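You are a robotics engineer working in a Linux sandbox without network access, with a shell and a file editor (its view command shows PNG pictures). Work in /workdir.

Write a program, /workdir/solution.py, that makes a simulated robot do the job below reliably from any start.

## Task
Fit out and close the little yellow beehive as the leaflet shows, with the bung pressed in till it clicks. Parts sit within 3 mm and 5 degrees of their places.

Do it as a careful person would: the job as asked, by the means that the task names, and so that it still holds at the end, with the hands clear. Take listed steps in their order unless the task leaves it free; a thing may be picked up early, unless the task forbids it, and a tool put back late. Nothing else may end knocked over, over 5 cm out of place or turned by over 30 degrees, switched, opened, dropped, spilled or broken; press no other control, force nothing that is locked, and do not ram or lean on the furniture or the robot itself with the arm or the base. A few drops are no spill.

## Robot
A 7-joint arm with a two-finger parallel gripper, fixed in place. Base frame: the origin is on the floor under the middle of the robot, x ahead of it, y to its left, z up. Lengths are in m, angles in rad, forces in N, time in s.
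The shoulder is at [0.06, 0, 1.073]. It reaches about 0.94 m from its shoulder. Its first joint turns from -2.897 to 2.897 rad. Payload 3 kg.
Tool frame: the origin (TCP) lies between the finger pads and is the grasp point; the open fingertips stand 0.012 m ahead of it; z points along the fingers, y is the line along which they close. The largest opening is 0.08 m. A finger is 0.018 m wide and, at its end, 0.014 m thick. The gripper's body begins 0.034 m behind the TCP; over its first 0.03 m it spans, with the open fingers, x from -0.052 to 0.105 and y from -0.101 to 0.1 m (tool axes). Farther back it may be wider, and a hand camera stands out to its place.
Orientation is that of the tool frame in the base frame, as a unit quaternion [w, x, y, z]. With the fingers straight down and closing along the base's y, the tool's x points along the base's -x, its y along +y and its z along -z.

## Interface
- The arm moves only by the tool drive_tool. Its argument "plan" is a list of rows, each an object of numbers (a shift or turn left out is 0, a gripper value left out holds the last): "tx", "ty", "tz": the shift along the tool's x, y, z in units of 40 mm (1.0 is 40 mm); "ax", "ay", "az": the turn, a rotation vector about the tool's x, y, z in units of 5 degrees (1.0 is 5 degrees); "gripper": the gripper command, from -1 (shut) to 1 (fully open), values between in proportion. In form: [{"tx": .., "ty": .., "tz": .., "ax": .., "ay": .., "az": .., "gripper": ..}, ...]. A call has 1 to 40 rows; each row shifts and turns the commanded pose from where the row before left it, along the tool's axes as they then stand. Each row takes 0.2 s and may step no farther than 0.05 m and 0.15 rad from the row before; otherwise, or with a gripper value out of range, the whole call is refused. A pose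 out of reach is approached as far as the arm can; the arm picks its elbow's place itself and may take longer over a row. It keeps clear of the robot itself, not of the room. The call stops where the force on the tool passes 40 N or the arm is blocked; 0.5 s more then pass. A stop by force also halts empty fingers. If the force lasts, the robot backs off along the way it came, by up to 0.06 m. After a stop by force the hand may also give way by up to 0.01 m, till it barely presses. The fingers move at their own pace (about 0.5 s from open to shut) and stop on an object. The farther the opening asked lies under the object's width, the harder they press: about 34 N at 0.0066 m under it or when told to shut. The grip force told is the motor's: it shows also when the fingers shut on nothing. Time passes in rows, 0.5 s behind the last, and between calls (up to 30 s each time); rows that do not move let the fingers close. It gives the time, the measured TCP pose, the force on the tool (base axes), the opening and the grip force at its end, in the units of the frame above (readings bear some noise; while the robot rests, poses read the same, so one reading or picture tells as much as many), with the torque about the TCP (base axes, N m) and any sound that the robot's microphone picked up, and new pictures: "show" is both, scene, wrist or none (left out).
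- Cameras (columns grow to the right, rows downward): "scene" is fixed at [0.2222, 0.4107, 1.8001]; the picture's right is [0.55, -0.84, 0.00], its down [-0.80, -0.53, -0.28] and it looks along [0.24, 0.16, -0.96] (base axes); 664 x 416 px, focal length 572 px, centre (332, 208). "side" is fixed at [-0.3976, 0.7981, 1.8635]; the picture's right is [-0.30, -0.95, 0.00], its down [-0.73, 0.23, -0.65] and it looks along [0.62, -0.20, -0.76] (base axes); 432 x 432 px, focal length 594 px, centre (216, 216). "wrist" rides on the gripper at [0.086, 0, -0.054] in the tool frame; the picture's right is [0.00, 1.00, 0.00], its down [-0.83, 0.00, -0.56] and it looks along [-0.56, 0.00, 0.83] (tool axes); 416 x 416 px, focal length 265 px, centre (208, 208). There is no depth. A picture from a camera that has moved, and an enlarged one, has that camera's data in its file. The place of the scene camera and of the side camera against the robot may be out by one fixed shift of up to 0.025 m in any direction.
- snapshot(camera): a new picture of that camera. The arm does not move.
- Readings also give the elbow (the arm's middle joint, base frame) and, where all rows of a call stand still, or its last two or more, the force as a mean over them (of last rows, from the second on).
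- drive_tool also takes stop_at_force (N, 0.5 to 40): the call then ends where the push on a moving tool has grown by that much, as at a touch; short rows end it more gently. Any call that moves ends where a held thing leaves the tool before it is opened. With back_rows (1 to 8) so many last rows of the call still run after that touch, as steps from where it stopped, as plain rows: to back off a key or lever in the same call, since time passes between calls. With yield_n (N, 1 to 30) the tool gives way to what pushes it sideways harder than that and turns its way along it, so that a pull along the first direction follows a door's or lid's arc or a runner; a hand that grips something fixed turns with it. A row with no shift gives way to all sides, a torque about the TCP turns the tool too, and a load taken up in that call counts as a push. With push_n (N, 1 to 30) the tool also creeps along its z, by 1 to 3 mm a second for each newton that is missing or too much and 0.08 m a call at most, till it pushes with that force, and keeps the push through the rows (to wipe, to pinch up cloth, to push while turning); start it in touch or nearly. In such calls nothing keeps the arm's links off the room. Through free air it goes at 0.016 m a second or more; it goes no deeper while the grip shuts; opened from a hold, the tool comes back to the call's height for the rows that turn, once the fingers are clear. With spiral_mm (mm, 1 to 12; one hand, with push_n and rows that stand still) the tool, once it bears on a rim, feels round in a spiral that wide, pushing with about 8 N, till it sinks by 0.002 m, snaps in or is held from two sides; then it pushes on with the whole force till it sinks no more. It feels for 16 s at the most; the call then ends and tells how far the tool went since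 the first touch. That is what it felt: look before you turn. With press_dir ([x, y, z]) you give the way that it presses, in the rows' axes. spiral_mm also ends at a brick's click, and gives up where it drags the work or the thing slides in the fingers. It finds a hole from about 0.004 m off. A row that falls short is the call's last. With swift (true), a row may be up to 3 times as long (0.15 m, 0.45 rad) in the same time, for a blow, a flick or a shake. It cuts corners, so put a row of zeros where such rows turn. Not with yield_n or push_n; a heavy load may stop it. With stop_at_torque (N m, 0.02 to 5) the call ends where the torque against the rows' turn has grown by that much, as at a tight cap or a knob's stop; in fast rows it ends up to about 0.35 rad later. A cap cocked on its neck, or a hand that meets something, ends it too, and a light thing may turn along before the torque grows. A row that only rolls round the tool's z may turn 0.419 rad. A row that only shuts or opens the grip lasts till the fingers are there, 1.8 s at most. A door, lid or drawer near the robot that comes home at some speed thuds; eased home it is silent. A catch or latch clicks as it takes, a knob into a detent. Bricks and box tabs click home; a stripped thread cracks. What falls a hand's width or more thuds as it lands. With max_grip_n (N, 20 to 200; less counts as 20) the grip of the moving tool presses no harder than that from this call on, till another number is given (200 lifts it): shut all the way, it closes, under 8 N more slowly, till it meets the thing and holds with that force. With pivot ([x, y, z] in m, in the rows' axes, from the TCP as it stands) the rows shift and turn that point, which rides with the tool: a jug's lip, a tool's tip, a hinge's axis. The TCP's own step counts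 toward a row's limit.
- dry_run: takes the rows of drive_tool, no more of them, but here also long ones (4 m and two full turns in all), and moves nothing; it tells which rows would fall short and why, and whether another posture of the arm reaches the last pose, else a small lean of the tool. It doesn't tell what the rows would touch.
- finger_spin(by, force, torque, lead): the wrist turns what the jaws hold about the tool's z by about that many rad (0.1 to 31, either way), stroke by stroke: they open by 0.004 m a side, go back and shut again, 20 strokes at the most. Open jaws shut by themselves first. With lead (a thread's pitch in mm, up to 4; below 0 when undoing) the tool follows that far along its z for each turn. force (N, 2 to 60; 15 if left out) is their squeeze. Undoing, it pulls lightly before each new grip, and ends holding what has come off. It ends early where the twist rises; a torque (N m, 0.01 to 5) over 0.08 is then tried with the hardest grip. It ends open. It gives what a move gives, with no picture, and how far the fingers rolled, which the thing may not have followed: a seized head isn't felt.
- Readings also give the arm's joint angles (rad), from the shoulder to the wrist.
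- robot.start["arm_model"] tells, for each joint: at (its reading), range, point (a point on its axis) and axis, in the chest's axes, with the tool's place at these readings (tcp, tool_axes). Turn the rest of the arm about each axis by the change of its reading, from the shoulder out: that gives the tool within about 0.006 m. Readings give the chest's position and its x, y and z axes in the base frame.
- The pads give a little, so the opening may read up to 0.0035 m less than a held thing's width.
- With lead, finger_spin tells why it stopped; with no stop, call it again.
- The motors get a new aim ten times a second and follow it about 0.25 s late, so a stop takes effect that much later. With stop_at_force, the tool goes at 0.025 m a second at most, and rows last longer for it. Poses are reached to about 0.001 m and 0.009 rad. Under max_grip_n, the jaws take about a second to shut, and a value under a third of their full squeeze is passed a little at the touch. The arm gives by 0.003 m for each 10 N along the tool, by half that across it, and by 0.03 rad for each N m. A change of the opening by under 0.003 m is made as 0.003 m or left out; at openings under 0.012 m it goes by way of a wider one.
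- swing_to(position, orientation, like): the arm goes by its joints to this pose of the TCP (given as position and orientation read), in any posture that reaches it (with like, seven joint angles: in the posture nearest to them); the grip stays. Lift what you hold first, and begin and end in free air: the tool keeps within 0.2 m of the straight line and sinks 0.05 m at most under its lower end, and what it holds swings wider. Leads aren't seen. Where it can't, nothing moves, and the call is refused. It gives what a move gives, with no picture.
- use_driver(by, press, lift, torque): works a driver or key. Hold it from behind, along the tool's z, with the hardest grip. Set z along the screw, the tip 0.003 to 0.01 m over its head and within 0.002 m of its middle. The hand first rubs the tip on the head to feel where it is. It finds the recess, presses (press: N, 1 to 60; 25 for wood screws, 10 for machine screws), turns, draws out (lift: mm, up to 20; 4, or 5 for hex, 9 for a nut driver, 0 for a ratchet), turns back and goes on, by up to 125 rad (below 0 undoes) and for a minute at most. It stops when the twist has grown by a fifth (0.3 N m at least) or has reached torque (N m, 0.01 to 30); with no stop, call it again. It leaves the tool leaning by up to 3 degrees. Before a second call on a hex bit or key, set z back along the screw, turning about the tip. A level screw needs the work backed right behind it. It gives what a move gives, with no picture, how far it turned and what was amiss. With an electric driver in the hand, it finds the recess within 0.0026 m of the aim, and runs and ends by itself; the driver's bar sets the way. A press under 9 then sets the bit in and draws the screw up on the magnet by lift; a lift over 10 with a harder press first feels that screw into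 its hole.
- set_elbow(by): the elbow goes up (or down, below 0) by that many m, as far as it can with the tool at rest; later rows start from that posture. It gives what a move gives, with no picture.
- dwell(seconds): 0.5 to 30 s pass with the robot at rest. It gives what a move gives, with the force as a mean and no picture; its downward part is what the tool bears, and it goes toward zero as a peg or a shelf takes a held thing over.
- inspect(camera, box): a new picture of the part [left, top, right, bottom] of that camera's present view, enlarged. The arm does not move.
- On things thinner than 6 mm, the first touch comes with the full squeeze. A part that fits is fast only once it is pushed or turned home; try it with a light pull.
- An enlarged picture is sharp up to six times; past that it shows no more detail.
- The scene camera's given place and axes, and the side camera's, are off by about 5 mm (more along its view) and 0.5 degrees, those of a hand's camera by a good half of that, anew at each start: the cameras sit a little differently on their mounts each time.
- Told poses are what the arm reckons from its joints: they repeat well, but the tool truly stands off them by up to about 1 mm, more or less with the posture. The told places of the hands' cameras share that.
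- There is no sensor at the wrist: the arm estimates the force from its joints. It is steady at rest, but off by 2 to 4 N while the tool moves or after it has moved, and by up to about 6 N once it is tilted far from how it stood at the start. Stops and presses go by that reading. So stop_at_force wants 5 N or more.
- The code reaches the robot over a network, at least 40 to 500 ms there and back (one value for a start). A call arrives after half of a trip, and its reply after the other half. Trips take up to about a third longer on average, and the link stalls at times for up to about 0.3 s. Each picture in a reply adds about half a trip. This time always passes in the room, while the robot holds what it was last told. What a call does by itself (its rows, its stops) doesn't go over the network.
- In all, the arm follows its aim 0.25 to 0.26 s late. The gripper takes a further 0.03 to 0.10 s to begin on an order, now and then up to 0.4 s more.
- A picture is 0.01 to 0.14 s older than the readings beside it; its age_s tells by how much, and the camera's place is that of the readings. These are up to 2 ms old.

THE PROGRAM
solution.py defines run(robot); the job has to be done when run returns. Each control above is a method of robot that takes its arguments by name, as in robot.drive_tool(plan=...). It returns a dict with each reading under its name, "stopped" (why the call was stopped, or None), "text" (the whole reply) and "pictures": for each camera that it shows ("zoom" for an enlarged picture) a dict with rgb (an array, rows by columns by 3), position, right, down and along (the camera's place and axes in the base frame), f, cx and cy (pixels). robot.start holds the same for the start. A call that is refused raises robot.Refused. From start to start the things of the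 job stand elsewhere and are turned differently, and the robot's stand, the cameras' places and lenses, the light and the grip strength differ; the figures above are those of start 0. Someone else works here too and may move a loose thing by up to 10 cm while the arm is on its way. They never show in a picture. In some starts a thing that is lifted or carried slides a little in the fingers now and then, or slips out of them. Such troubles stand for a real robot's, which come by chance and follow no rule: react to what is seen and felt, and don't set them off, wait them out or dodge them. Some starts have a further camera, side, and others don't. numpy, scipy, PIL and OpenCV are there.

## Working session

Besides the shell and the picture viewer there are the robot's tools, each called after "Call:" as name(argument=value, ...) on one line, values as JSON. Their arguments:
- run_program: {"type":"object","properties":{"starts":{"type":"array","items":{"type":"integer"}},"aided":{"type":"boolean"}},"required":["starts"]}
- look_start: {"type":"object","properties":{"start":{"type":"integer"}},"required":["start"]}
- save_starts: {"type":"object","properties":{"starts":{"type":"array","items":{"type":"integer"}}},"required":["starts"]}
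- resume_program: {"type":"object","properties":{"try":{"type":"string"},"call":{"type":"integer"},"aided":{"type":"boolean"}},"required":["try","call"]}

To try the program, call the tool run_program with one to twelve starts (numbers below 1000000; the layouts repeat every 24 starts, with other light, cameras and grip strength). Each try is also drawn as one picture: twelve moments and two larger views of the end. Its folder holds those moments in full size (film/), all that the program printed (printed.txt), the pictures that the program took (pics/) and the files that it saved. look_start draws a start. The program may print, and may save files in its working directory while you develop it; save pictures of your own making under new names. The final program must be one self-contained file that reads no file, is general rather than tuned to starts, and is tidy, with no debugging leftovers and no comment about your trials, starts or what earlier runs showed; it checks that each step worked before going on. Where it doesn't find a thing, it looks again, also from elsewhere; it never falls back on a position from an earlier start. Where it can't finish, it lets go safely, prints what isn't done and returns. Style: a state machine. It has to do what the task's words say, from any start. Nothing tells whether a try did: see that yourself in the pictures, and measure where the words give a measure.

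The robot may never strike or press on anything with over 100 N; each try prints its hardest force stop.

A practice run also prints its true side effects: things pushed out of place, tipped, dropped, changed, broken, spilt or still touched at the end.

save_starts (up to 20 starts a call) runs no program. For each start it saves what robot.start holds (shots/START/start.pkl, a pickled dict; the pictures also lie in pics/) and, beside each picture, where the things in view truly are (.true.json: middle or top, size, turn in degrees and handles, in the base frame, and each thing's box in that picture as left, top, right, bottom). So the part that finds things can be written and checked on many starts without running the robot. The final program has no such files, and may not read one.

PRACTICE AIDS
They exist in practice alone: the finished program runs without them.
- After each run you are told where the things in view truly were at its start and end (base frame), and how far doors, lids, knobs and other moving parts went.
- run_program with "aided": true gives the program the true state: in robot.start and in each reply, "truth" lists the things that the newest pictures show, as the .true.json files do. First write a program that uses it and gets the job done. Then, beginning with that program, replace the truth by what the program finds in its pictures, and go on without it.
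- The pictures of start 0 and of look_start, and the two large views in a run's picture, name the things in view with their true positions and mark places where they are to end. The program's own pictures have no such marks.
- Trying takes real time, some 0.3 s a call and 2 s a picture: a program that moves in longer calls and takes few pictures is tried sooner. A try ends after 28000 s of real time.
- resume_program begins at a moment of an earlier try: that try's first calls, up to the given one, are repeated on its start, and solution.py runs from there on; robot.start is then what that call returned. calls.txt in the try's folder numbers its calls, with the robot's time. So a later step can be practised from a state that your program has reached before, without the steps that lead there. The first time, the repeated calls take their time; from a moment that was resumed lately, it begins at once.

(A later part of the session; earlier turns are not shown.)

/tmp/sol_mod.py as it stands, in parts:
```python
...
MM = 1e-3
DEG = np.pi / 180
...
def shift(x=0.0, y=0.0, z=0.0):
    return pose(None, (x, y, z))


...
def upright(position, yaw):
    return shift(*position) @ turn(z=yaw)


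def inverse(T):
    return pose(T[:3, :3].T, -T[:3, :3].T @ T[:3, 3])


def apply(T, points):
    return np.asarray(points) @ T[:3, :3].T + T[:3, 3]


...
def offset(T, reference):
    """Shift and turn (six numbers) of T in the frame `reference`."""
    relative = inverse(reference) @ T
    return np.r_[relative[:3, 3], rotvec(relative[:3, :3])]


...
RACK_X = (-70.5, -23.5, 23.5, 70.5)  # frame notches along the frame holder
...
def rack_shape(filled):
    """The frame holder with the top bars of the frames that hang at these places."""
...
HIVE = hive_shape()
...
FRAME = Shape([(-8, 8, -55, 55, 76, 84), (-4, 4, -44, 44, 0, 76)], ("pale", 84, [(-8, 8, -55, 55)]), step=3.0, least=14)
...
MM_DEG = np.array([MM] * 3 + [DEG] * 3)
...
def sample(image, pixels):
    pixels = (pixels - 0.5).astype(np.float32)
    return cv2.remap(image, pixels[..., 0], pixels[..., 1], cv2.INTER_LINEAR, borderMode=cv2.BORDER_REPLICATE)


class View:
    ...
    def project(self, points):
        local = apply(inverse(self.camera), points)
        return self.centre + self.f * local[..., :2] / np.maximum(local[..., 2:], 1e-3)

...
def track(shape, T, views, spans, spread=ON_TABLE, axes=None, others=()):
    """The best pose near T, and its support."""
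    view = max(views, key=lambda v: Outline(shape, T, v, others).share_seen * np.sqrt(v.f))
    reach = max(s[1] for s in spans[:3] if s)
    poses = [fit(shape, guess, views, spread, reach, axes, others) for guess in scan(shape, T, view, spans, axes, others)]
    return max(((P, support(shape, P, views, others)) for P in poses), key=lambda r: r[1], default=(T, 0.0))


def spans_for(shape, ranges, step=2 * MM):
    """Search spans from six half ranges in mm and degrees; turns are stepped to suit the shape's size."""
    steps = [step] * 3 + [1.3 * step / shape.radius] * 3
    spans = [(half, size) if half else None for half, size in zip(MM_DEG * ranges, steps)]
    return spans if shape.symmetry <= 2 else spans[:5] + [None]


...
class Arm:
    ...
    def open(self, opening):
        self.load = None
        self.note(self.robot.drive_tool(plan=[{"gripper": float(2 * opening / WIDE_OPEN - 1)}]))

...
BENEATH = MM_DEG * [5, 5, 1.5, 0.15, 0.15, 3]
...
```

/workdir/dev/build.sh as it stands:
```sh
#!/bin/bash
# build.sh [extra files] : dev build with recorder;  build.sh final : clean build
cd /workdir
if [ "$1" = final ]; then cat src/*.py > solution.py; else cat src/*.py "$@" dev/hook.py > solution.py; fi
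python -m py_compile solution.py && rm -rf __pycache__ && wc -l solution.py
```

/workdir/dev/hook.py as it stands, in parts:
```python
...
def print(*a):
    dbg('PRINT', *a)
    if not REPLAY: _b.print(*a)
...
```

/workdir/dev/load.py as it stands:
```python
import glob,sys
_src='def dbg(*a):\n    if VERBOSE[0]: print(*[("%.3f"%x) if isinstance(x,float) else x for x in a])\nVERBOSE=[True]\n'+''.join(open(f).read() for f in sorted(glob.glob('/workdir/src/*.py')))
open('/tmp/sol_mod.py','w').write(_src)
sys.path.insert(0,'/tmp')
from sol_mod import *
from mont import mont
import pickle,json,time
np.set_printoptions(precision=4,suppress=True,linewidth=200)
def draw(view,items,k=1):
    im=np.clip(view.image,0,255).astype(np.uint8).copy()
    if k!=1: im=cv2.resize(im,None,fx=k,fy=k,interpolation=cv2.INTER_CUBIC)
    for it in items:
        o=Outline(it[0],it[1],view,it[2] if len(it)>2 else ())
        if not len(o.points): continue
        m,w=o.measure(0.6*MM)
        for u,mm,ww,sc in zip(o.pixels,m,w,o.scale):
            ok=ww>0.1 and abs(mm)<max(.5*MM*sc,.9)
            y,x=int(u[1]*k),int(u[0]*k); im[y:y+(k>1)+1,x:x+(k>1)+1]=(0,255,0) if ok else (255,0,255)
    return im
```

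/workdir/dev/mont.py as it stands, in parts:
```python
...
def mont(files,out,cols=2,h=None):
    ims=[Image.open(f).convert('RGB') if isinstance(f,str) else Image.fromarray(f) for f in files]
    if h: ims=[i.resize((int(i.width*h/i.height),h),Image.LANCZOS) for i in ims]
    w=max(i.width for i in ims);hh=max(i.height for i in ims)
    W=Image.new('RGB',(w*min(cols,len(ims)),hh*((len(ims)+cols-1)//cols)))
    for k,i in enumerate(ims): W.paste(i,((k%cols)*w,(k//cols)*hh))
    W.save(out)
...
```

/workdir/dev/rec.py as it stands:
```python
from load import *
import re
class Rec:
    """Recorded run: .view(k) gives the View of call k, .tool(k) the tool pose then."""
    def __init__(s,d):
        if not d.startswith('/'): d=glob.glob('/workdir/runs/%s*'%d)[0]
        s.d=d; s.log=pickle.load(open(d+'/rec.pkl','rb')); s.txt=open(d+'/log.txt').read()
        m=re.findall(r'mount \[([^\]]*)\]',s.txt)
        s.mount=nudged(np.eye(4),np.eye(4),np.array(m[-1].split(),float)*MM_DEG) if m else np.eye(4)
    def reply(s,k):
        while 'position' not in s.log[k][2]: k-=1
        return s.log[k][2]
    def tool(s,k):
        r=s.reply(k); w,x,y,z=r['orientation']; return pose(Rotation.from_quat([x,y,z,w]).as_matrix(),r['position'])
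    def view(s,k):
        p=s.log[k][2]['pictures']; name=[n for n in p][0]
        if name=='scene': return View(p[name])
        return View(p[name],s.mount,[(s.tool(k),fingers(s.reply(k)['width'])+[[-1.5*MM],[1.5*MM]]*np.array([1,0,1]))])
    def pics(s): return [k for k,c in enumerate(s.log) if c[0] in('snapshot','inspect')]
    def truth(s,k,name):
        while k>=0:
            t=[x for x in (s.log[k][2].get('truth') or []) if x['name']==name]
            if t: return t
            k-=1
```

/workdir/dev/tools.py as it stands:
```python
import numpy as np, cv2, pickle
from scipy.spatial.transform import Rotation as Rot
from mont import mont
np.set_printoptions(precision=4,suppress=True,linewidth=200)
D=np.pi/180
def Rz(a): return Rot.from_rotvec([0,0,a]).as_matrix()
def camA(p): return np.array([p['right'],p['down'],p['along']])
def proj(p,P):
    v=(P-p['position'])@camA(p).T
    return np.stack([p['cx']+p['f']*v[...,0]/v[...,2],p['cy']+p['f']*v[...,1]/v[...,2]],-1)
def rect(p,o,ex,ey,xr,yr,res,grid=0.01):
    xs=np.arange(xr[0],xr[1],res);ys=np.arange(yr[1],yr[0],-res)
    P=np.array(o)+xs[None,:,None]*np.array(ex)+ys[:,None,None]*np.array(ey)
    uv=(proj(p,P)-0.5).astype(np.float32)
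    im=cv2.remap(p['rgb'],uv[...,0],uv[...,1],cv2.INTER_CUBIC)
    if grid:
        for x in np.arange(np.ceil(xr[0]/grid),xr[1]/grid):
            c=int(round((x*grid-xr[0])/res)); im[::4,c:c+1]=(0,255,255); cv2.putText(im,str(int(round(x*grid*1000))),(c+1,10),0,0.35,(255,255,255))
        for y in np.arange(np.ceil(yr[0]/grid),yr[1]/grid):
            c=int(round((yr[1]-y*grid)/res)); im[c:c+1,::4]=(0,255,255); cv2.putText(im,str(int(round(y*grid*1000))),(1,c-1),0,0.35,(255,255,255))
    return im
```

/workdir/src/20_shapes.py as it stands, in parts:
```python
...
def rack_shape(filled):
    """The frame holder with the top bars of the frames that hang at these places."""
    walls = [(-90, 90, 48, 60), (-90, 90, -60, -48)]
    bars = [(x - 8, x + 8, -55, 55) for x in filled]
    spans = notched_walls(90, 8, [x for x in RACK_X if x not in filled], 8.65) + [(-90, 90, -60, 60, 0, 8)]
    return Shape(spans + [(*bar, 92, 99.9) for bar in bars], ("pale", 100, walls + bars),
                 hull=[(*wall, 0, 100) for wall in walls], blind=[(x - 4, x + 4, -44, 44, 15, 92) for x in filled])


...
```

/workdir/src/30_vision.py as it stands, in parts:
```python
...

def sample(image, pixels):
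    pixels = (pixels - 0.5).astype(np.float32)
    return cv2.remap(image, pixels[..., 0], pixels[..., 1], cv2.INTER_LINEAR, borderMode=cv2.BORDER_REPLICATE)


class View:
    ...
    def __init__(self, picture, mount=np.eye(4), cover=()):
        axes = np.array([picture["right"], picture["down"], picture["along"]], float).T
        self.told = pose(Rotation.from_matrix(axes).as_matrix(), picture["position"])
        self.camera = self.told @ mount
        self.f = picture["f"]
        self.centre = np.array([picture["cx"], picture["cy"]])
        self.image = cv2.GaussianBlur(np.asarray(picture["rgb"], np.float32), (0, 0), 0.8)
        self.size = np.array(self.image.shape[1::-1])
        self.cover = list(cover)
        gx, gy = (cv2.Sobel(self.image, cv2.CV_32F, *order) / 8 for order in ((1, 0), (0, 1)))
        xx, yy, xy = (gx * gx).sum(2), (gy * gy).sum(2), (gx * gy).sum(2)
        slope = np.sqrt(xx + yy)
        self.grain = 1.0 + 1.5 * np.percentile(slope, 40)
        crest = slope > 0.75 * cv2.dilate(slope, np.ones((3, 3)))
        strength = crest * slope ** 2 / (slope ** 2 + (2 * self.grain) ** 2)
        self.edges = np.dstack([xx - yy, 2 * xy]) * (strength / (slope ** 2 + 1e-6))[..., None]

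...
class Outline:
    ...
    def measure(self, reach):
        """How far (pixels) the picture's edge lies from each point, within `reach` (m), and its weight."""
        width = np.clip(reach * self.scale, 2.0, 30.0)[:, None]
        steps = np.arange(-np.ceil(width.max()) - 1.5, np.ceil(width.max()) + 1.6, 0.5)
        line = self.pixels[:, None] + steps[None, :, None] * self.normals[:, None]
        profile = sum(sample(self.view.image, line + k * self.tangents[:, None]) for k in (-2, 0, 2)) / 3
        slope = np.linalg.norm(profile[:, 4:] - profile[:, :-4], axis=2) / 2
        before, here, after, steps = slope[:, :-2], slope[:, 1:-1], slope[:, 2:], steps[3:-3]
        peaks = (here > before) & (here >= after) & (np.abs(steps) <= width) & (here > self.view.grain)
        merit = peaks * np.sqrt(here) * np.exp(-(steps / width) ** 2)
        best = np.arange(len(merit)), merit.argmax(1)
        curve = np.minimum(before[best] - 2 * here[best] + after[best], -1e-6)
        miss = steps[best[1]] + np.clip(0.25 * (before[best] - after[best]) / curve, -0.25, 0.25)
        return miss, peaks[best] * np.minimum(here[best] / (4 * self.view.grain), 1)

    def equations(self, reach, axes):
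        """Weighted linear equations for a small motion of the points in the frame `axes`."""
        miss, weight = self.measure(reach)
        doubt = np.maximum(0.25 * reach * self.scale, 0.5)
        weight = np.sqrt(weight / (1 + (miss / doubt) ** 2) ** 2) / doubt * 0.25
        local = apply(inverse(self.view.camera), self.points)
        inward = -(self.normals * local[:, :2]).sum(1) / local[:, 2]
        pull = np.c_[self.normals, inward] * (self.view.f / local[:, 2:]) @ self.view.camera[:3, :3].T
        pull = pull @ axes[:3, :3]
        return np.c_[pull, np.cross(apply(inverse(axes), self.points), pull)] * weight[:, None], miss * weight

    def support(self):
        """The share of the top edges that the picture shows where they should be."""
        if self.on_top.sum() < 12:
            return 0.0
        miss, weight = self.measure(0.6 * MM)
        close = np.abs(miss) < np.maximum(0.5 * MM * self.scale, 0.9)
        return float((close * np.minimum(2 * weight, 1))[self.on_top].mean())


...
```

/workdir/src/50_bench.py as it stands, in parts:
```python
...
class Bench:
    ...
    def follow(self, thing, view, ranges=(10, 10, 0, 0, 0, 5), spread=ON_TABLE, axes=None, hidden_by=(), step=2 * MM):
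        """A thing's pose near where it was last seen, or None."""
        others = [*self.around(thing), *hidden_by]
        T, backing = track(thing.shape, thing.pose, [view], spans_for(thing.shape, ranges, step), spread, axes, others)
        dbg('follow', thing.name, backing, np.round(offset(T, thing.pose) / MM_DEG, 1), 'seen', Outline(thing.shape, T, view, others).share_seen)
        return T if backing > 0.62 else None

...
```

View /tmp/a.png

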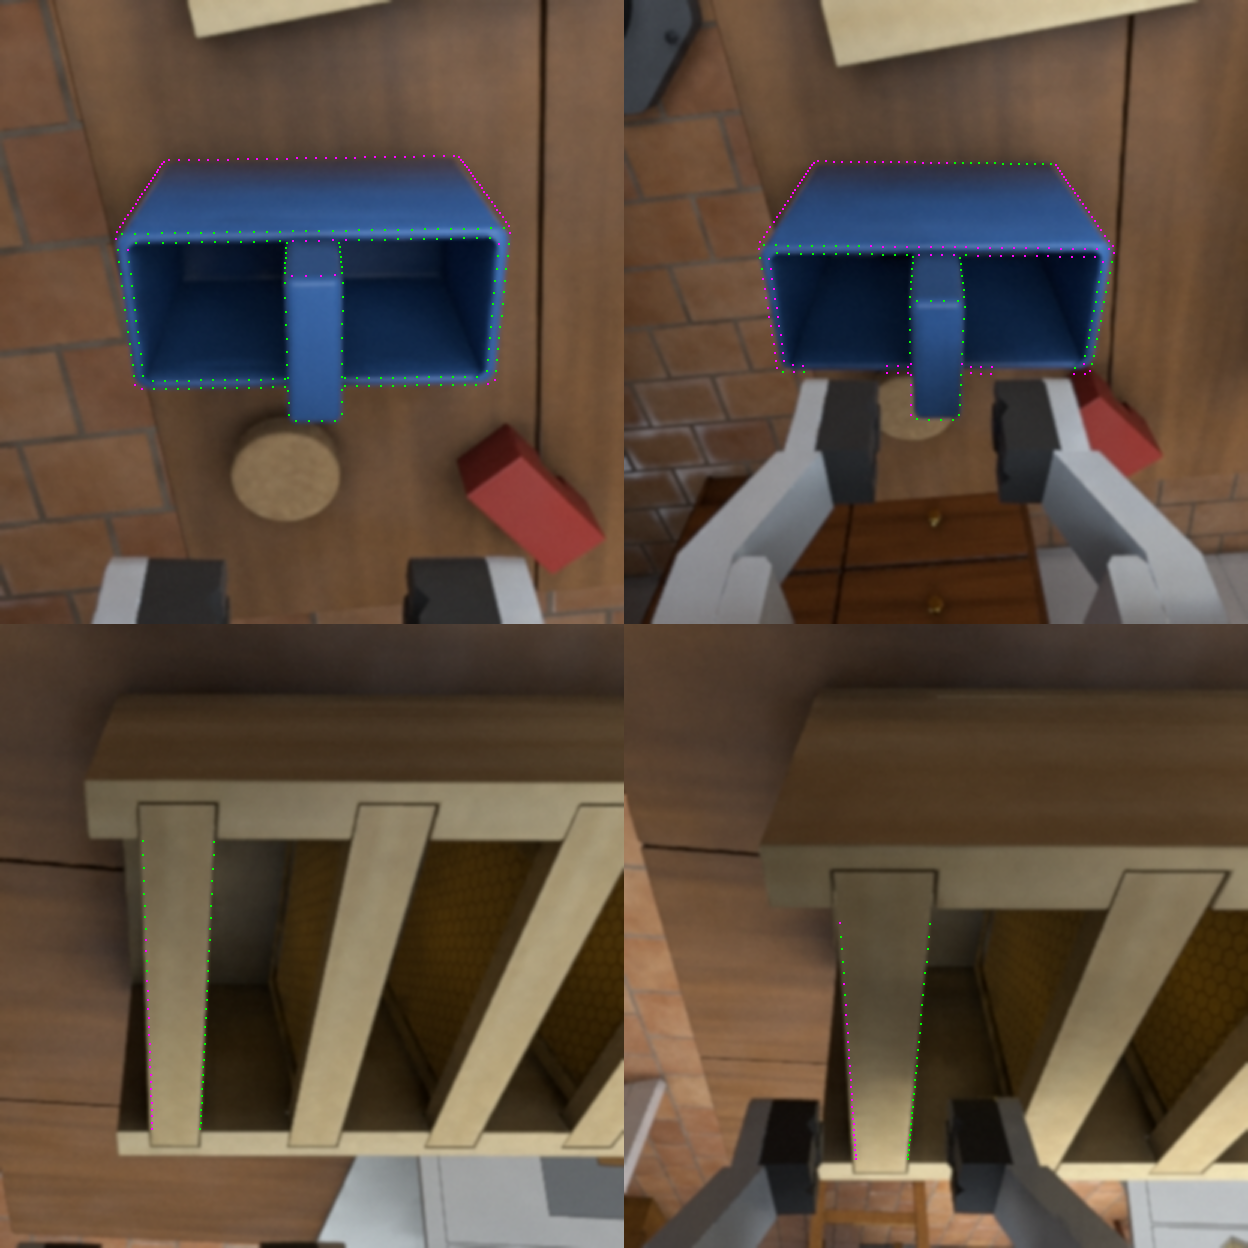

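```bash
cd /workdir/dev && sed -n 1,75p dimfit.py | cut -c1-200; python - <<'EOF'
from rec import *
r=Rec('012')
for nm in ('comb frame','bee feeder','frame holder'): print(r.truth(101,nm)[:1], r.truth(0,nm)[:1])
EOF
```

```text
from tools import *
from scipy.optimize import least_squares
def B(x0,x1,y0,y1,z0,z1): return [[min(x0,x1),min(y0,y1),min(z0,z1)],[max(x0,x1),max(y0,y1),max(z0,z1)]]
def inside(P,bx): return ((P[:,None]>bx[None,:,0])&(P[:,None]<bx[None,:,1])).all(2).any(1)
def sample(bx,step=2.0):
    out=[]
    for bi,b in enumerate(bx):
        for ax in range(3):
            u,v=(ax+1)%3,(ax+2)%3; Ln=b[1,ax]-b[0,ax]; n=max(1,int(Ln/step))
            for i in (0,1):
                for j in (0,1):
                    t=np.zeros((n,3)); t[:,ax]=(np.arange(n)+.5)/n; t[:,u]=i;t[:,v]=j
                    P=b[0]+t*(b[1]-b[0]); occ=0
                    for su in (-1,1):
                        for sv in (-1,1):
                            e=np.zeros(3);e[u]=su*.05;e[v]=sv*.05; occ=occ+inside(P+e,bx)
                    for k in np.where(occ%2==1)[0]: out.append((bi,ax,*t[k],occ[k]))
    return np.array(out)
def pts(bx,S):
    b=bx[S[:,0].astype(int)]; return b[:,0]+S[:,2:5]*(b[:,1]-b[:,0]),np.eye(3)[S[:,1].astype(int)]
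def hidden(P,c,bx):
    d=c-P; d=np.where(abs(d)<1e-9,1e-9,d)
    t0=(bx[None,:,0]+.02-P[:,None])/d[:,None];t1=(bx[None,:,1]-.02-P[:,None])/d[:,None]
    a=np.minimum(t0,t1).max(2);b=np.maximum(t0,t1).min(2)
    return ((a<b)&(b>0)&(a<1)).any(1)
def corrected(p,cal,dp=np.zeros(3)):
    q=dict(p);A=camA(p)
    if p['cam']=='wrist':
        q['position']=p['position']+A.T@cal[:3]/1000+dp/1000; A=Rot.from_rotvec(cal[3:6]*D).as_matrix()@A
    q['right'],q['down'],q['along']=A; return q
def measure(im,uv,n,Lw):
    s=np.arange(-Lw-1,Lw+1.01,.5); t=np.stack([-n[:,1],n[:,0]],1); pr=0
    for k in (-2,0,2):
        q=(uv[:,None]+s[None,:,None]*n[:,None]+k*t[:,None]-.5).astype(np.float32)
        pr=pr+cv2.remap(im,q[...,0],q[...,1],cv2.INTER_CUBIC,borderMode=cv2.BORDER_REPLICATE)/3
    g=np.linalg.norm(pr[:,2:]-pr[:,:-2],axis=2); s=s[1:-1]
    pk=(g[:,1:-1]>=g[:,2:])&(g[:,1:-1]>g[:,:-2])
    sc=np.where(pk,np.sqrt(g[:,1:-1])*np.exp(-.5*(s[1:-1]/(Lw*.7))**2),0); k=sc.argmax(1)+1;i=np.arange(len(k))
    a,b,c=g[i,k-1],g[i,k],g[i,k+1]
    return s[k]+.25*(a-c)/np.minimum(a-2*b+c,-1e-6),np.where(sc.max(1)>0,b,0)
def fit(pics,model,par,pose,free,cal,freecal=False,sched=(3,2,1.2,.8,.6,.6),out='/tmp/a.png',extra=None,cols=4,posefree=(0,1,3)):
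    par=dict(par);pose=np.array(pose,float);cal=np.array(cal,float);dps=np.zeros((len(pics),3))
    ims=[cv2.GaussianBlur(p['rgb'].astype(np.float32),(0,0),.8) for p in pics]
    def geo(par,S):
        P,T=pts(np.array(model(par),float),S)
        if extra: e=extra(par);P=np.vstack([P,e[0]]);T=np.vstack([T,e[1]])
        return P,T
    def RR(po): return Rz(po[3]*D)@Rot.from_rotvec([po[4]*D,po[5]*D,0]).as_matrix()
    def W(po,P): return (po[:3]+P@RR(po).T)/1000
    for mm in sched:
        bx=np.array(model(par),float);S=sample(bx);P,T=geo(par,S);obs=[]
        for p,im,dp in zip(pics,ims,dps):
            q=corrected(p,cal,dp);c=(q['position']*1000-pose[:3])@RR(pose)
            uv=proj(q,W(pose,P));t=proj(q,W(pose,P+T))-uv;sc=q['f']/np.linalg.norm(c-P.mean(0))
            ln=np.linalg.norm(t,axis=1);t/=ln[:,None];n=np.stack([-t[:,1],t[:,0]],1)
            h,w=im.shape[:2];ok=~hidden(P,c,bx)&(uv>5).all(1)&(uv<[w-5,h-5]).all(1)&(ln>.3*sc)
            ok[0]|=not ok.any();i=np.where(ok)[0];s,g=measure(im,uv[i],n[i],max(2.5,mm*sc));k=g>3
            obs.append((i[k],(uv[i]+s[:,None]*n[i])[k],n[i][k],sc,np.minimum(g[k]/15,1)))
        def unpack(x):
            pa=dict(par);pa.update(zip(free,x));k=len(free);po=pose.copy();po[list(posefree)]=x[k:k+len(posefree)];k+=len(posefree)
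            return pa,po,(x[k:k+6] if freecal else cal),x[k+6:].reshape(-1,3)
        def res(x):
            pa,po,ca,dp=unpack(x);P,_=geo(pa,S);Pw=W(po,P)
            r=[((proj(corrected(p,ca,d),Pw[o[0]])-o[1])*o[2]).sum(1)/o[3]*o[4] for p,o,d in zip(pics,obs,dp)]
            r=np.concatenate(r);r=np.sign(r)*np.sqrt(np.log1p((r/(mm*.25))**2))*mm*.25
            return np.concatenate([r,dp.ravel()*.7,x[len(free)+len(posefree):][:6]*.02,(x-x0)*.1])
        x0=np.r_[[par[k] for k in free],pose[list(posefree)],cal,dps.ravel()];x=x0+least_squares(lambda d:res(x0+d),x0*0,max_nfev=15).x
        par,pose,cal,dps=unpack(x)
    print({k:round(float(v),2) for k,v in par.items()});print('pose',pose,'cal',cal);print('dp',np.round(dps,1).tolist())
    vis=[];P,T=geo(par,S)
    for p,o,dp in zip(pics,obs,dps):
        im=p['rgb'].copy();uv=proj(corrected(p,cal,dp),W(pose,P[o[0]]));r=abs(((uv-o[1])*o[2]).sum(1))/o[3]
        for u,e in zip(uv,r): cv2.circle(im,(int(u[0]),int(u[1])),1,(0,255,0) if e<.3 else (255,0,255),-1)
        vis.append(im)
    mont(vis,out,cols); return par,pose,cal
[{'name': 'comb frame', 'centre': [0.63, 0.496, 0.797], 'size': [0.016, 0.11, 0.084], 'yaw': -40.0, 'tilt': 0, 'foot_top_z': [0.755, 0.839]}] [{'name': 'comb frame', 'centre': [0.63, 0.496, 0.797], 'size': [0.016, 0.11, 0.084], 'yaw': -40.0, 'tilt': 0, 'foot_top_z': [0.755, 0.839]}]
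[{'name': 'bee feeder', 'centre': [0.507, 0.546, 0.794], 'size': [0.042, 0.091, 0.088], 'yaw': 135.0, 'tilt': 0, 'foot_top_z': [0.75, 0.838]}] [{'name': 'bee feeder', 'centre': [0.539, 0.309, 0.784], 'size': [0.042, 0.091, 0.088], 'yaw': -51.0, 'tilt': 0, 'foot_top_z': [0.74, 0.828]}]
[{'name': 'frame holder', 'centre': [0.684, 0.45, 0.79], 'size': [0.18, 0.12, 0.1], 'yaw': -40.0, 'tilt': 0, 'foot_top_z': [0.74, 0.84]}] [{'name': 'frame holder', 'centre': [0.684, 0.45, 0.79], 'size': [0.18, 0.12, 0.1], 'yaw': -40.0, 'tilt': 0, 'foot_top_z': [0.74, 0.84]}]
```

```bash
cd /workdir/dev && python - <<'EOF'
from rec import *
r=Rec('012')
RK=rack_shape(RACK_X); S=upright((0.6836,0.4503,0.7396),139.7*DEG)
import matplotlib; matplotlib.use('Agg')
import matplotlib.pyplot as plt
fig,ax=plt.subplots(2,2,figsize=(13,7))
for i,k in enumerate((99,101)):
    v=r.view(k); S,_=track(RK,S,[v],spans_for(RK,(10,10,0,0,0,5)))
    raw=np.float32(list(r.log[k][2]['pictures'].values())[0]['rgb'])
    print(v.f,v.grain,apply(inverse(S),v.eye))
    T0=S@shift(-.0705,0,.015); x=np.arange(-12,12,.05)
    for y in (-51,-30,0,30,51):
        p=apply(T0,np.c_[x,0*x+y,0*x+84]*MM); ax[i,0].plot(x,sample(raw,v.project(p)[None])[0,:,1],label=str(y))
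    x=np.arange(44,64,.05)
    for s in (-1,1):
      for xx in (0,-14):
        p=apply(T0,np.c_[0*x+xx,s*x,0*x+84+(xx!=0)]*MM); ax[i,1].plot(x,sample(raw,v.project(p)[None])[0,:,1],label=str((s,xx)))
    for a in ax[i]: a.legend(); a.grid()
plt.tight_layout(); plt.savefig('/tmp/a.png',dpi=80)
EOF
```

```text
Traceback (most recent call last):
  File "<stdin>", line 4, in <module>
ModuleNotFoundError: No module named 'matplotlib'
```

View /tmp/a.png

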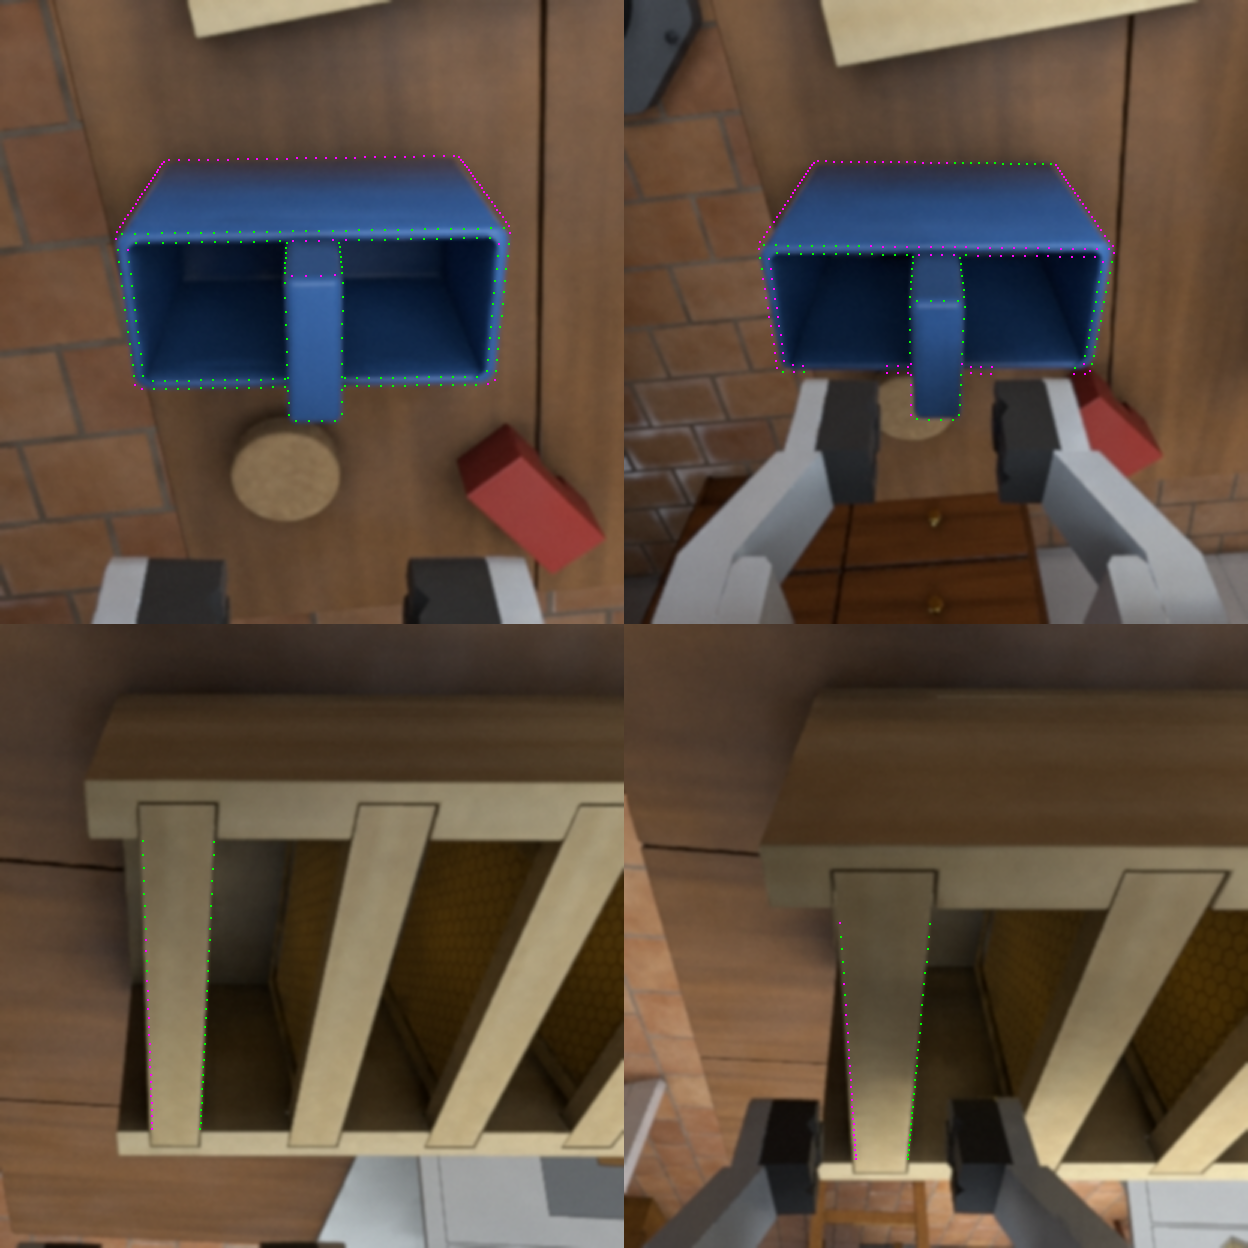

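```bash
cd /workdir/dev && python - <<'EOF'
from rec import *
r=Rec('012')
RK=rack_shape(RACK_X); S=upright((0.6836,0.4503,0.7396),139.7*DEG)
def edge(p,x,lo,hi,gam=1):
    p=p**gam; g=abs(np.gradient(ndimage.gaussian_filter1d(p,3))); m=(x>lo)&(x<hi); return x[m][g[m].argmax()]
for i,k in enumerate((99,101,110,112)):
    v=r.view(k); S,_=track(RK,S,[v],spans_for(RK,(10,10,0,0,0,5)))
    raw=np.float32(list(r.log[k][2]['pictures'].values())[0]['rgb'])
    print(round(v.f),round(v.grain,1),apply(inverse(S),v.eye))
    T0=S@shift(-.0705,0,.015); x=np.arange(-12,12,.05)
    o=[]
    for y in (-40,-20,0,20,40):
        pr=np.mean([sample(raw,v.project(apply(T0,np.c_[x,0*x+y+d,0*x+84]*MM))[None])[0,:,1] for d in np.arange(-4,4,.5)],0)
        o.append([edge(pr,x,-10,-6),edge(pr,x,6,10),edge(pr,x,6,10,2.2)-edge(pr,x,-10,-6,2.2)])
    print(np.round(o,2).tolist())
    x=np.arange(44,64,.05)
    for s in (-1,1):
        pr=np.mean([sample(raw,v.project(apply(T0,np.c_[0*x+xx,s*x,0*x+84]*MM))[None])[0,:,1] for xx in np.arange(-5,5,.5)],0)
        m=(x>52)&(x<58); print('   gap line',s,round(x[m][pr[m].argmin()],2),end='')
    print()
EOF
```

```text
382 2.7 [-0.0716  0.0947  0.229 ]
[[-8.75, 8.15, 16.15], [-8.7, 8.15, 16.2], [-8.6, 8.15, 16.15], [-8.45, 8.05, 16.25], [-8.35, 8.0, 16.15]]
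   gap line -1 56.6   gap line 1 55.35
314 2.6 [-0.0716  0.0957  0.1658]
[[-8.6, 8.25, 16.25], [-8.6, 8.25, 16.35], [-8.45, 8.2, 16.3], [-8.4, 8.15, 16.3], [-8.25, 8.15, 16.3]]
   gap line -1 57.8   gap line 1 55.05
388 2.6 [-0.0721  0.0955  0.2298]
[[-8.6, 8.25, 16.05], [-8.65, 8.25, 16.2], [-8.6, 8.25, 16.2], [-8.35, 8.1, 16.2], [-8.25, 8.05, 16.2]]
   gap line -1 56.55   gap line 1 55.3
316 2.5 [-0.0732  0.0952  0.1676]
[[-8.65, 8.25, 16.4], [-8.6, 8.2, 16.3], [-8.5, 8.1, 16.3], [-8.4, 8.2, 16.35], [-10.0, 8.15, 18.1]]
   gap line -1 57.25   gap line 1 55.05
```

```bash
cd /workdir && python - <<'EOF'
p='/workdir/src/30_vision.py'; s=open(p).read()
s=s.replace('''        self.image = cv2.GaussianBlur(np.asarray(picture["rgb"], np.float32), (0, 0), 0.8)
''','''        self.light = cv2.GaussianBlur(np.asarray(picture["rgb"], np.float32) ** GAMMA, (0, 0), 0.8)
        self.image = self.light ** (1 / GAMMA)
''')
s=s.replace('''

def sample(image''','''
GAMMA = 2.2     # a blurred edge keeps its place only in linear light


def sample(image''',1)
a=s.index("        profile = sum(sample(self.view.image"); b=s.index("    def equations(")
s=s[:a]+'''        profile = sum(sample(self.view.light, line + k * self.tangents[:, None]) for k in (-2, 0, 2)) / 3
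        slope, contrast = (np.linalg.norm(p[:, 4:] - p[:, :-4], axis=2) / 2 for p in (profile, profile ** (1 / GAMMA)))
        before, here, after = slope[:, :-2], slope[:, 1:-1], slope[:, 2:]
        contrast, steps = contrast[:, 1:-1], steps[3:-3]
        peaks = (here > before) & (here >= after) & (np.abs(steps) <= width) & (contrast > self.view.grain)
        merit = peaks * np.sqrt(contrast) * np.exp(-(steps / width) ** 2)
        best = np.arange(len(merit)), merit.argmax(1)
        curve = np.minimum(before[best] - 2 * here[best] + after[best], -1e-6)
        miss = steps[best[1]] + np.clip(0.25 * (before[best] - after[best]) / curve, -0.25, 0.25)
        return miss, peaks[best] * np.minimum(contrast[best] / (4 * self.view.grain), 1)

'''+s[b:]
s=s.replace('''        miss, weight = self.measure(0.6 * MM)
        close = np.abs(miss) < np.maximum(0.5 * MM * self.scale, 0.9)''','''        miss, weight = self.measure(0.8 * MM)
        close = np.abs(miss) < np.maximum(0.6 * MM * self.scale, 0.9)''')
open(p,'w').write(s)
p='/workdir/src/50_bench.py'; s=open(p).read()
s=s.replace("return T if backing > 0.62 else None","return T if backing > 0.45 else None")
open(p,'w').write(s)
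p='/workdir/src/20_shapes.py'; s=open(p).read()
s=s.replace("(*bar, 92, 99.9)","(*bar, 91, 99)")
open(p,'w').write(s)
EOF
sed -i 's/m,w=o.measure(0.6\*MM)/m,w=o.measure(0.8*MM)/; s/max(.5\*MM\*sc/max(.6*MM*sc/' dev/load.py; dev/build.sh
```

```text
1378 solution.py
```

Call:
run_program(starts=[0], aided=true)

```text
start 0: the program ran to its end; ended at 445 s after 227 calls; force stops 0; side effects: mh frame1 is still touched; picture: runs/013_start0/film.png
truly, at the start (base frame, m): comb frame middle [0.63, 0.496, 0.797], turned -40.0 degrees; comb frame middle [0.666, 0.465, 0.797], turned -40.0 degrees; comb frame middle [0.702, 0.435, 0.797], turned -40.0 degrees; comb frame middle [0.738, 0.404, 0.797], turned -40.0 degrees; queen excluder middle [0.501, 0.398, 0.789], turned -42.0 degrees; bee feeder middle [0.539, 0.309, 0.784], turned -51.0 degrees; entrance block middle [0.663, 0.28, 0.751], turned 172.0 degrees; crown board middle [0.305, 0.816, 0.75], turned -43.0 degrees; hive roof middle [0.169, 0.736, 0.768], turned -44.0 degrees; feed hole bung middle [0.586, 0.236, 0.749], turned -123.0 degrees; excluder holder middle [0.503, 0.396, 0.751], turned -42.0 degrees; mating hive body middle [0.443, 0.585, 0.79], turned -45.0 degrees; frame holder middle [0.684, 0.45, 0.79], turned -40.0 degrees
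truly, at the end (base frame, m): comb frame middle [0.63, 0.496, 0.797], turned -40.0 degrees; comb frame middle [0.425, 0.631, 0.909], turned -45.0 degrees; comb frame middle [0.45, 0.606, 0.797], turned -46.0 degrees; comb frame middle [0.473, 0.581, 0.797], turned 135.0 degrees; queen excluder middle [0.49, 0.564, 0.794], turned 135.0 degrees; bee feeder middle [0.51, 0.543, 0.794], turned 135.0 degrees; entrance block middle [0.663, 0.28, 0.751], turned 172.0 degrees; crown board middle [0.305, 0.816, 0.75], turned -43.0 degrees; hive roof middle [0.169, 0.736, 0.768], turned -44.0 degrees; feed hole bung middle [0.586, 0.236, 0.749], turned -123.0 degrees; mating hive body middle [0.445, 0.585, 0.79], turned -46.0 degrees; beehive leaflet middle [0.625, 0.766, 0.873], turned -45.0 degrees; excluder holder middle [0.501, 0.397, 0.751], turned -41.0 degrees; frame holder middle [0.683, 0.451, 0.79], turned -40.0 degrees
Not done: comb frame 3, comb frame 4, entrance block, crown board, bung, roof
```

```bash
cd /workdir && grep -v "  at \|travel\|find \|== LOC\|== CAR\|== REL\|== CHE\|== GRA" runs/013_start0/log.txt | cut -c1-130 | sed 's/the force on the tool changed by as much as was asked; the commanded po//' | head -125 | tail -n +10
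```

```text
[12] == SURVEY queen excluder
[21] == CHOOSE queen excluder
[21] plan 0.000 [-0.  -1.2 83.6] tilt 12 aside 0.000 
[25] follow excluder holder 1.000 [ 0.2 -0.5 -0.3  0.   0.   0.1] seen 0.946
[25] follow queen excluder 0.957 [ 0.7  0.3 -0.  -0.   2.3  0. ] seen 0.676
[27] follow excluder holder 1.000 [-0.1  0.5 -0.1 -0.  -0.  -0. ] seen 0.848
[27] follow queen excluder 0.833 [-0.  -0.   0.   0.   0.1 -0. ] seen 0.618
[32] at grasp [ 0.15  0.11 -1.06  0.26  0.06  0.45] [-0.3  1.2  1.4]
[35] shut 4.100 [ 0.29  0.19  0.3  -0.14 -0.04 -0.21] [-0.5  1.2  1.2]
[40] == INSERT queen excluder
[42] held0 0.900 [-0.27 -0.08 -0.29  0.01 -0.08 -0.03] seen 0.735
[42] follow hive body 0.965 [ 0.3 -0.  -0.  -0.   0.   0.1] seen 0.711
[44] held0 0.891 [-0.07 -0.23 -0.51  0.01 -0.   -0.06] seen 0.676
[44] follow hive body 0.959 [-0.1 -0.1  0.2 -0.   0.  -0.1] seen 0.552
[51] mouth [-0.94 -0.39 92.75 -0.33  0.48 -0.2 ]
[53]    STOP stopped in row 9: s [0.4885, 0.565, 0.8327] [-
[53] down [-0.91  0.81 -0.15 -0.21  0.42 -0.06] [-1.2  0.7  1.7]
[58] follow hive body 0.983 [-0. -0.  0. -0.  0.  0.] seen 0.764
[58] follow queen excluder 0.912 [-0.2  3.8  7.6  0.7 -0.1  0.1] seen 1.000
[58] check [-0.2   3.78  7.6   0.67 -0.09  0.07]
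[58] == CHOOSE feeder
[58] plan 0.000 [-0.8  0.  84.1] tilt 8 aside 0.000 
[62] follow feeder 0.547 [-0.2 -2.  -0.1 -0.   0.   2.8] seen 0.960
[64] follow feeder 0.511 [-0.4 -0.  -0.  -0.  -0.  -1.5] seen 0.808
[68] at grasp [-0.13  0.3   0.14  0.04 -0.16  0.02] [0.2 0.9 0.2]
[69] shut 11.900 [-0.28  0.32  0.22 -0.02  0.25  0.02] [-0.2  0.7 -0.2]
[74] == INSERT feeder
[76] held0 0.705 [-1.7   0.02  0.94 -0.1   0.24 -0.01] seen 0.737
[76] follow hive body 1.000 [-0.4 -0.  -0.5 -0.   0.  -0. ] seen 0.172
[78] held0 0.743 [-1.73  0.13  0.45 -0.14  0.51 -0.01] seen 0.722
[78] follow hive body 1.000 [ 0.  -0.1  0.3  0.   0.   0.1] seen 0.193
[85] mouth [ 0.57  0.04 95.43 -0.01 -0.06  0.13]
[87]    STOP stopped in row 11:  [0.5093, 0.5444, 0.834] [-
[87] down [ 1.85 -0.16 -0.26 -0.11 -0.1   0.02] [-2.8  0.2  0.8]
[92] follow hive body 0.956 [ 0.1  0.3 -0.2  0.   0.  -0.1] seen 0.659
[92] follow feeder 0.720 [ 2.4 -1.3 -1.6 -0.9 -0.  -0.1] seen 0.843
[92] check [ 2.37 -1.34 -1.64 -0.94 -0.04 -0.14]
[92] == CHOOSE comb frame 1
[92] plan 0.198 [-0.   0.8 91.6] tilt -8 aside 0.000 
[95] follow frame holder 0.857 [-0.1  0.3  0.4  0.  -0.   0. ] seen 0.727
[95] follow comb frame 1 1.000 [-0.   0.   0.   0.  -0.1 -0. ] seen 0.640
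[97] follow frame holder 0.794 [ 0.2 -0.3  0.1 -0.  -0.  -0.1] seen 0.467
[97] follow comb frame 1 0.980 [0.  0.  0.1 0.  0.  0. ] seen 0.640
[103] at grasp [ 0.73  0.06 -0.02  0.18  0.47 -0.21] [-0.9 -1.   1. ]
[106] shut 14.800 [-0.13 -0.43 -0.31 -0.14 -0.18 -0.19] [0.6 0.2 1.1]
[111] == INSERT comb frame 1
[113] held0 0.963 [-0.03  0.15 -0.24  0.    0.23  0.06] seen 0.820
[113] follow hive body 0.961 [ 0.3 -0.2  0.2 -0.  -0.  -0. ] seen 0.689
[115] held0 1.000 [-0.15 -0.18 -0.44  0.07  0.3  -0.01] seen 0.810
[115] follow hive body 0.932 [ 0.3 -0.3  0.1 -0.1 -0.   0. ] seen 0.351
[120] mouth [-0.28  0.02 11.1   0.1   0.15 -0.07]
[121] down [ 0.13  0.42  1.8   0.16  0.   -0.06] [-1.1  1.2 -0.1]
[126] follow hive body 0.973 [ 1.1  0.4 -0.   0.  -0.  -0.2] seen 0.761
[126] follow comb frame 1 0.980 [-0.4 -1.3  6.7 -1.3 -0.1  0. ] seen 1.000
[126] check [-0.39 -1.26  6.74 -1.32 -0.12  0.01]
[126] == CHOOSE comb frame 2
[126] plan 1.271 [-0.   0.4 84.6] tilt -4 aside 0.000 
[130] follow frame holder 0.915 [-0.2 -0.4 -0.4  0.  -0.   0.1] seen 0.893
[130] follow comb frame 2 1.000 [-0.   0.   0.   0.  -0.1 -0. ] seen 0.640
[132] follow frame holder 0.819 [ 0.2  0.2  0.3 -0.  -0.  -0. ] seen 0.577
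[132] follow comb frame 2 0.999 [-0.   0.   0.1  0.  -0.   0. ] seen 0.640
[137] at grasp [ 0.1  -0.35 -0.87 -0.19 -0.08 -0.06] [-1.   1.6 -0.3]
[139] shut 15.400 [ 0.1  -0.28  0.23 -0.19 -0.08 -0.06] [-1.5  1.2  0.1]
[143] == INSERT comb frame 2
[145] held0 0.482 [-0.13 -0.01 -0.47  0.01 -0.06 -0.04] seen 0.830
[145] held1 0.729 [ 2.42  0.1  -2.93 -0.    1.32 -0.07]
[145] follow hive body 0.950 [ 0.1  0.2 -0.   0.  -0.  -0. ] seen 0.831
[147] held0 0.697 [ 2.91  0.12 -3.11 -0.    1.73  0.05] seen 0.830
[147] held1 0.946 [-0.27 -0.29 -0.07  0.03 -0.   -0.1 ]
[147] follow hive body 0.951 [ 0.5  0.2 -0.   0.  -0.   0. ] seen 0.751
[149] held0 0.952 [-0.51  0.05 -0.19  0.05  0.01  0.02] seen 0.840
[149] follow hive body 0.961 [-0.1 -0.2 -0.2 -0.  -0.  -0. ] seen 0.834
[151] held0 1.000 [ 0.28  0.23 -0.95  0.06  0.19  0.02] seen 0.850
[151] follow hive body 0.961 [-0.2  0.2  0.2  0.1 -0.   0. ] seen 0.449
[158] mouth [-0.86  0.46 10.8  -0.05 -0.03 -0.26]
[159]    STOP stopped in row 8: s [0.4493, 0.6046, 0.8395] 
[159] down [-0.43 -0.1   1.2  -0.05 -0.04 -0.41] [-1.6  0.5  1.5]
[164] follow hive body 0.952 [ 0.3  0.4 -0.6  0.   0.  -0.1] seen 0.597
[164] follow comb frame 2 0.565 [ 0.9 -5.  12.4 -0.  -0.6 -0.6] seen 0.850
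[164] check [ 0.85 -4.98 12.42 -0.01 -0.59 -0.63]
[164] == CHOOSE comb frame 3
[164] plan 1.119 [-0.  0. 84.] tilt 0 aside 0.000 
[167] follow frame holder 0.895 [-0.2 -0.1 -0.5  0.  -0.   0. ] seen 0.880
[167] follow comb frame 3 1.000 [-0.   0.   0.   0.  -0.1  0. ] seen 0.640
[169] follow frame holder 0.854 [ 0.3 -0.4  0.1 -0.  -0.   0. ] seen 0.601
[169] follow comb frame 3 0.996 [ 0.  0.  0.  0.  0. -0.] seen 0.640
[177] at grasp [-0.21  0.1  -0.63  0.1   0.11 -0.04] [-0.5  0.7  0.5]
[178] shut 15.100 [-0.21  0.1  -0.73  0.1   0.11 -0.04] [-0.5  0.6  0. ]
[182] == INSERT comb frame 3
[184] held0 0.922 [ 0.37  0.18  0.31 -0.02 -0.1  -0.02] seen 0.830
[184] follow hive body 0.725 [ 0.2  0.4 -1.3 -0.   0.   0.2] seen 0.443
[186] held0 0.965 [ 0.5   0.42  0.17 -0.03  0.07 -0.09] seen 0.850
[186] follow hive body 0.210 [ 4.7  8.2  0.1 -0.  -0.   1. ] seen 0.393
[193] mouth [ 0.01 -1.04 10.86 -0.19 -0.02  0.09]
[194]    STOP stopped in row 5: s [0.4262, 0.631, 0.8454] [
[194] down [ 0.43 -1.73  8.57 -0.7  -0.06 -0.17] [-2.8 -2.9  1. ]
[195] == INSERT comb frame 3
[197] held0 0.930 [ 0.36  0.25  0.69 -0.06 -0.38 -0.01] seen 0.840
[197] follow hive body 0.208 [-1.3  4.1  0.8  0.  -0.   0.1] seen 0.648
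[199] held0 0.975 [ 0.72  0.5   0.07 -0.07  0.01  0.09] seen 0.900
[199] follow hive body 0.215 [ 3.8  8.1  0.5 -0.   0.  -2.2] seen 0.397
[201] mouth [-0.1   0.05 10.26  0.05  0.05  0.06]
[202]    STOP stopped in row 7: s [0.426, 0.63, 0.8396] [-2
[202] down [-0.02  0.57  2.88  0.11 -0.1   0.06] [-2.4  0.5  1.8]
[203] == INSERT comb frame 3
[205] held0 0.965 [ 0.37  0.14  0.39 -0.06 -0.24  0.06] seen 0.830
[205] follow hive body 0.176 [1.3 4.  0.4 0.  0.  0.1] seen 0.667
[207] held0 1.000 [ 0.14  0.06  0.01 -0.07  0.15  0.03] seen 0.840
[207] follow hive body 0.185 [ 3.6  4.2  0.6  0.  -0.  -0.9] seen 0.385
[212] mouth [ 0.06 -0.35 11.02 -0.11 -0.06 -0.14]
[213]    STOP stopped in row 7: s [0.4253, 0.63, 0.8397] [-
[213] down [-0.08  0.91  3.04  0.4  -0.03 -0.04] [-1.3  0.8  2.8]
[214] == INSERT comb frame 3
[216] held0 0.956 [ 0.38  0.09  0.36 -0.09 -0.32  0.1 ] seen 0.830
[216] follow hive body 0.209 [-1.3 -0.3  0.5  0.  -0.   1.2] seen 0.638
[218] held0 0.988 [ 0.49  0.16  0.07 -0.08  0.    0.02] seen 0.830
```

```bash
cd /workdir/dev && python - <<'EOF'
from rec import *
r=Rec('013')
H=upright((0.4558,0.5976,0.7396),-45*DEG)
ims=[]
for k in (126,164,184,186):
    v=r.view(k); T,s=track(HIVE,H,[v],spans_for(HIVE,(6,6,0,0,0,2)),BENEATH); print(k,s,offset(T,H)/MM_DEG,r.truth(k,'mating hive body'))
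    it=[(HIVE,T)]
    if k<170: it.append((FRAME,T@shift(.022 if k==126 else -.012,0,.015),[(T,HIVE.hull)]))
    ims.append(draw(v,it,1.5))
mont(ims,'/tmp/a.png',2)
EOF
```

```text
126 0.9379929900169374 [ 1.5964 -0.0397  0.065  -0.0318  0.0272 -0.0402] [{'name': 'mating hive body', 'centre': [0.445, 0.584, 0.79], 'size': [0.218, 0.156, 0.1], 'yaw': -45.0, 'tilt': 0, 'foot_top_z': [0.74, 0.84]}]
164 0.910591185092926 [ 2.0231  0.6402 -0.1619  0.034  -0.0212 -0.1654] [{'name': 'mating hive body', 'centre': [0.445, 0.583, 0.79], 'size': [0.218, 0.156, 0.1], 'yaw': -45.0, 'tilt': 0, 'foot_top_z': [0.74, 0.84]}]
184 0.8428437113761902 [ 2.0487  0.2143 -0.0878  0.0178 -0.0261 -0.2022] [{'name': 'mating hive body', 'centre': [0.445, 0.583, 0.79], 'size': [0.218, 0.156, 0.1], 'yaw': -45.0, 'tilt': 0, 'foot_top_z': [0.74, 0.84]}]
186 0.8411749601364136 [ 2.1618  0.3518 -0.1337 -0.0084 -0.0125 -0.1518] [{'name': 'mating hive body', 'centre': [0.445, 0.583, 0.79], 'size': [0.218, 0.156, 0.1], 'yaw': -45.0, 'tilt': 0, 'foot_top_z': [0.74, 0.84]}]
```

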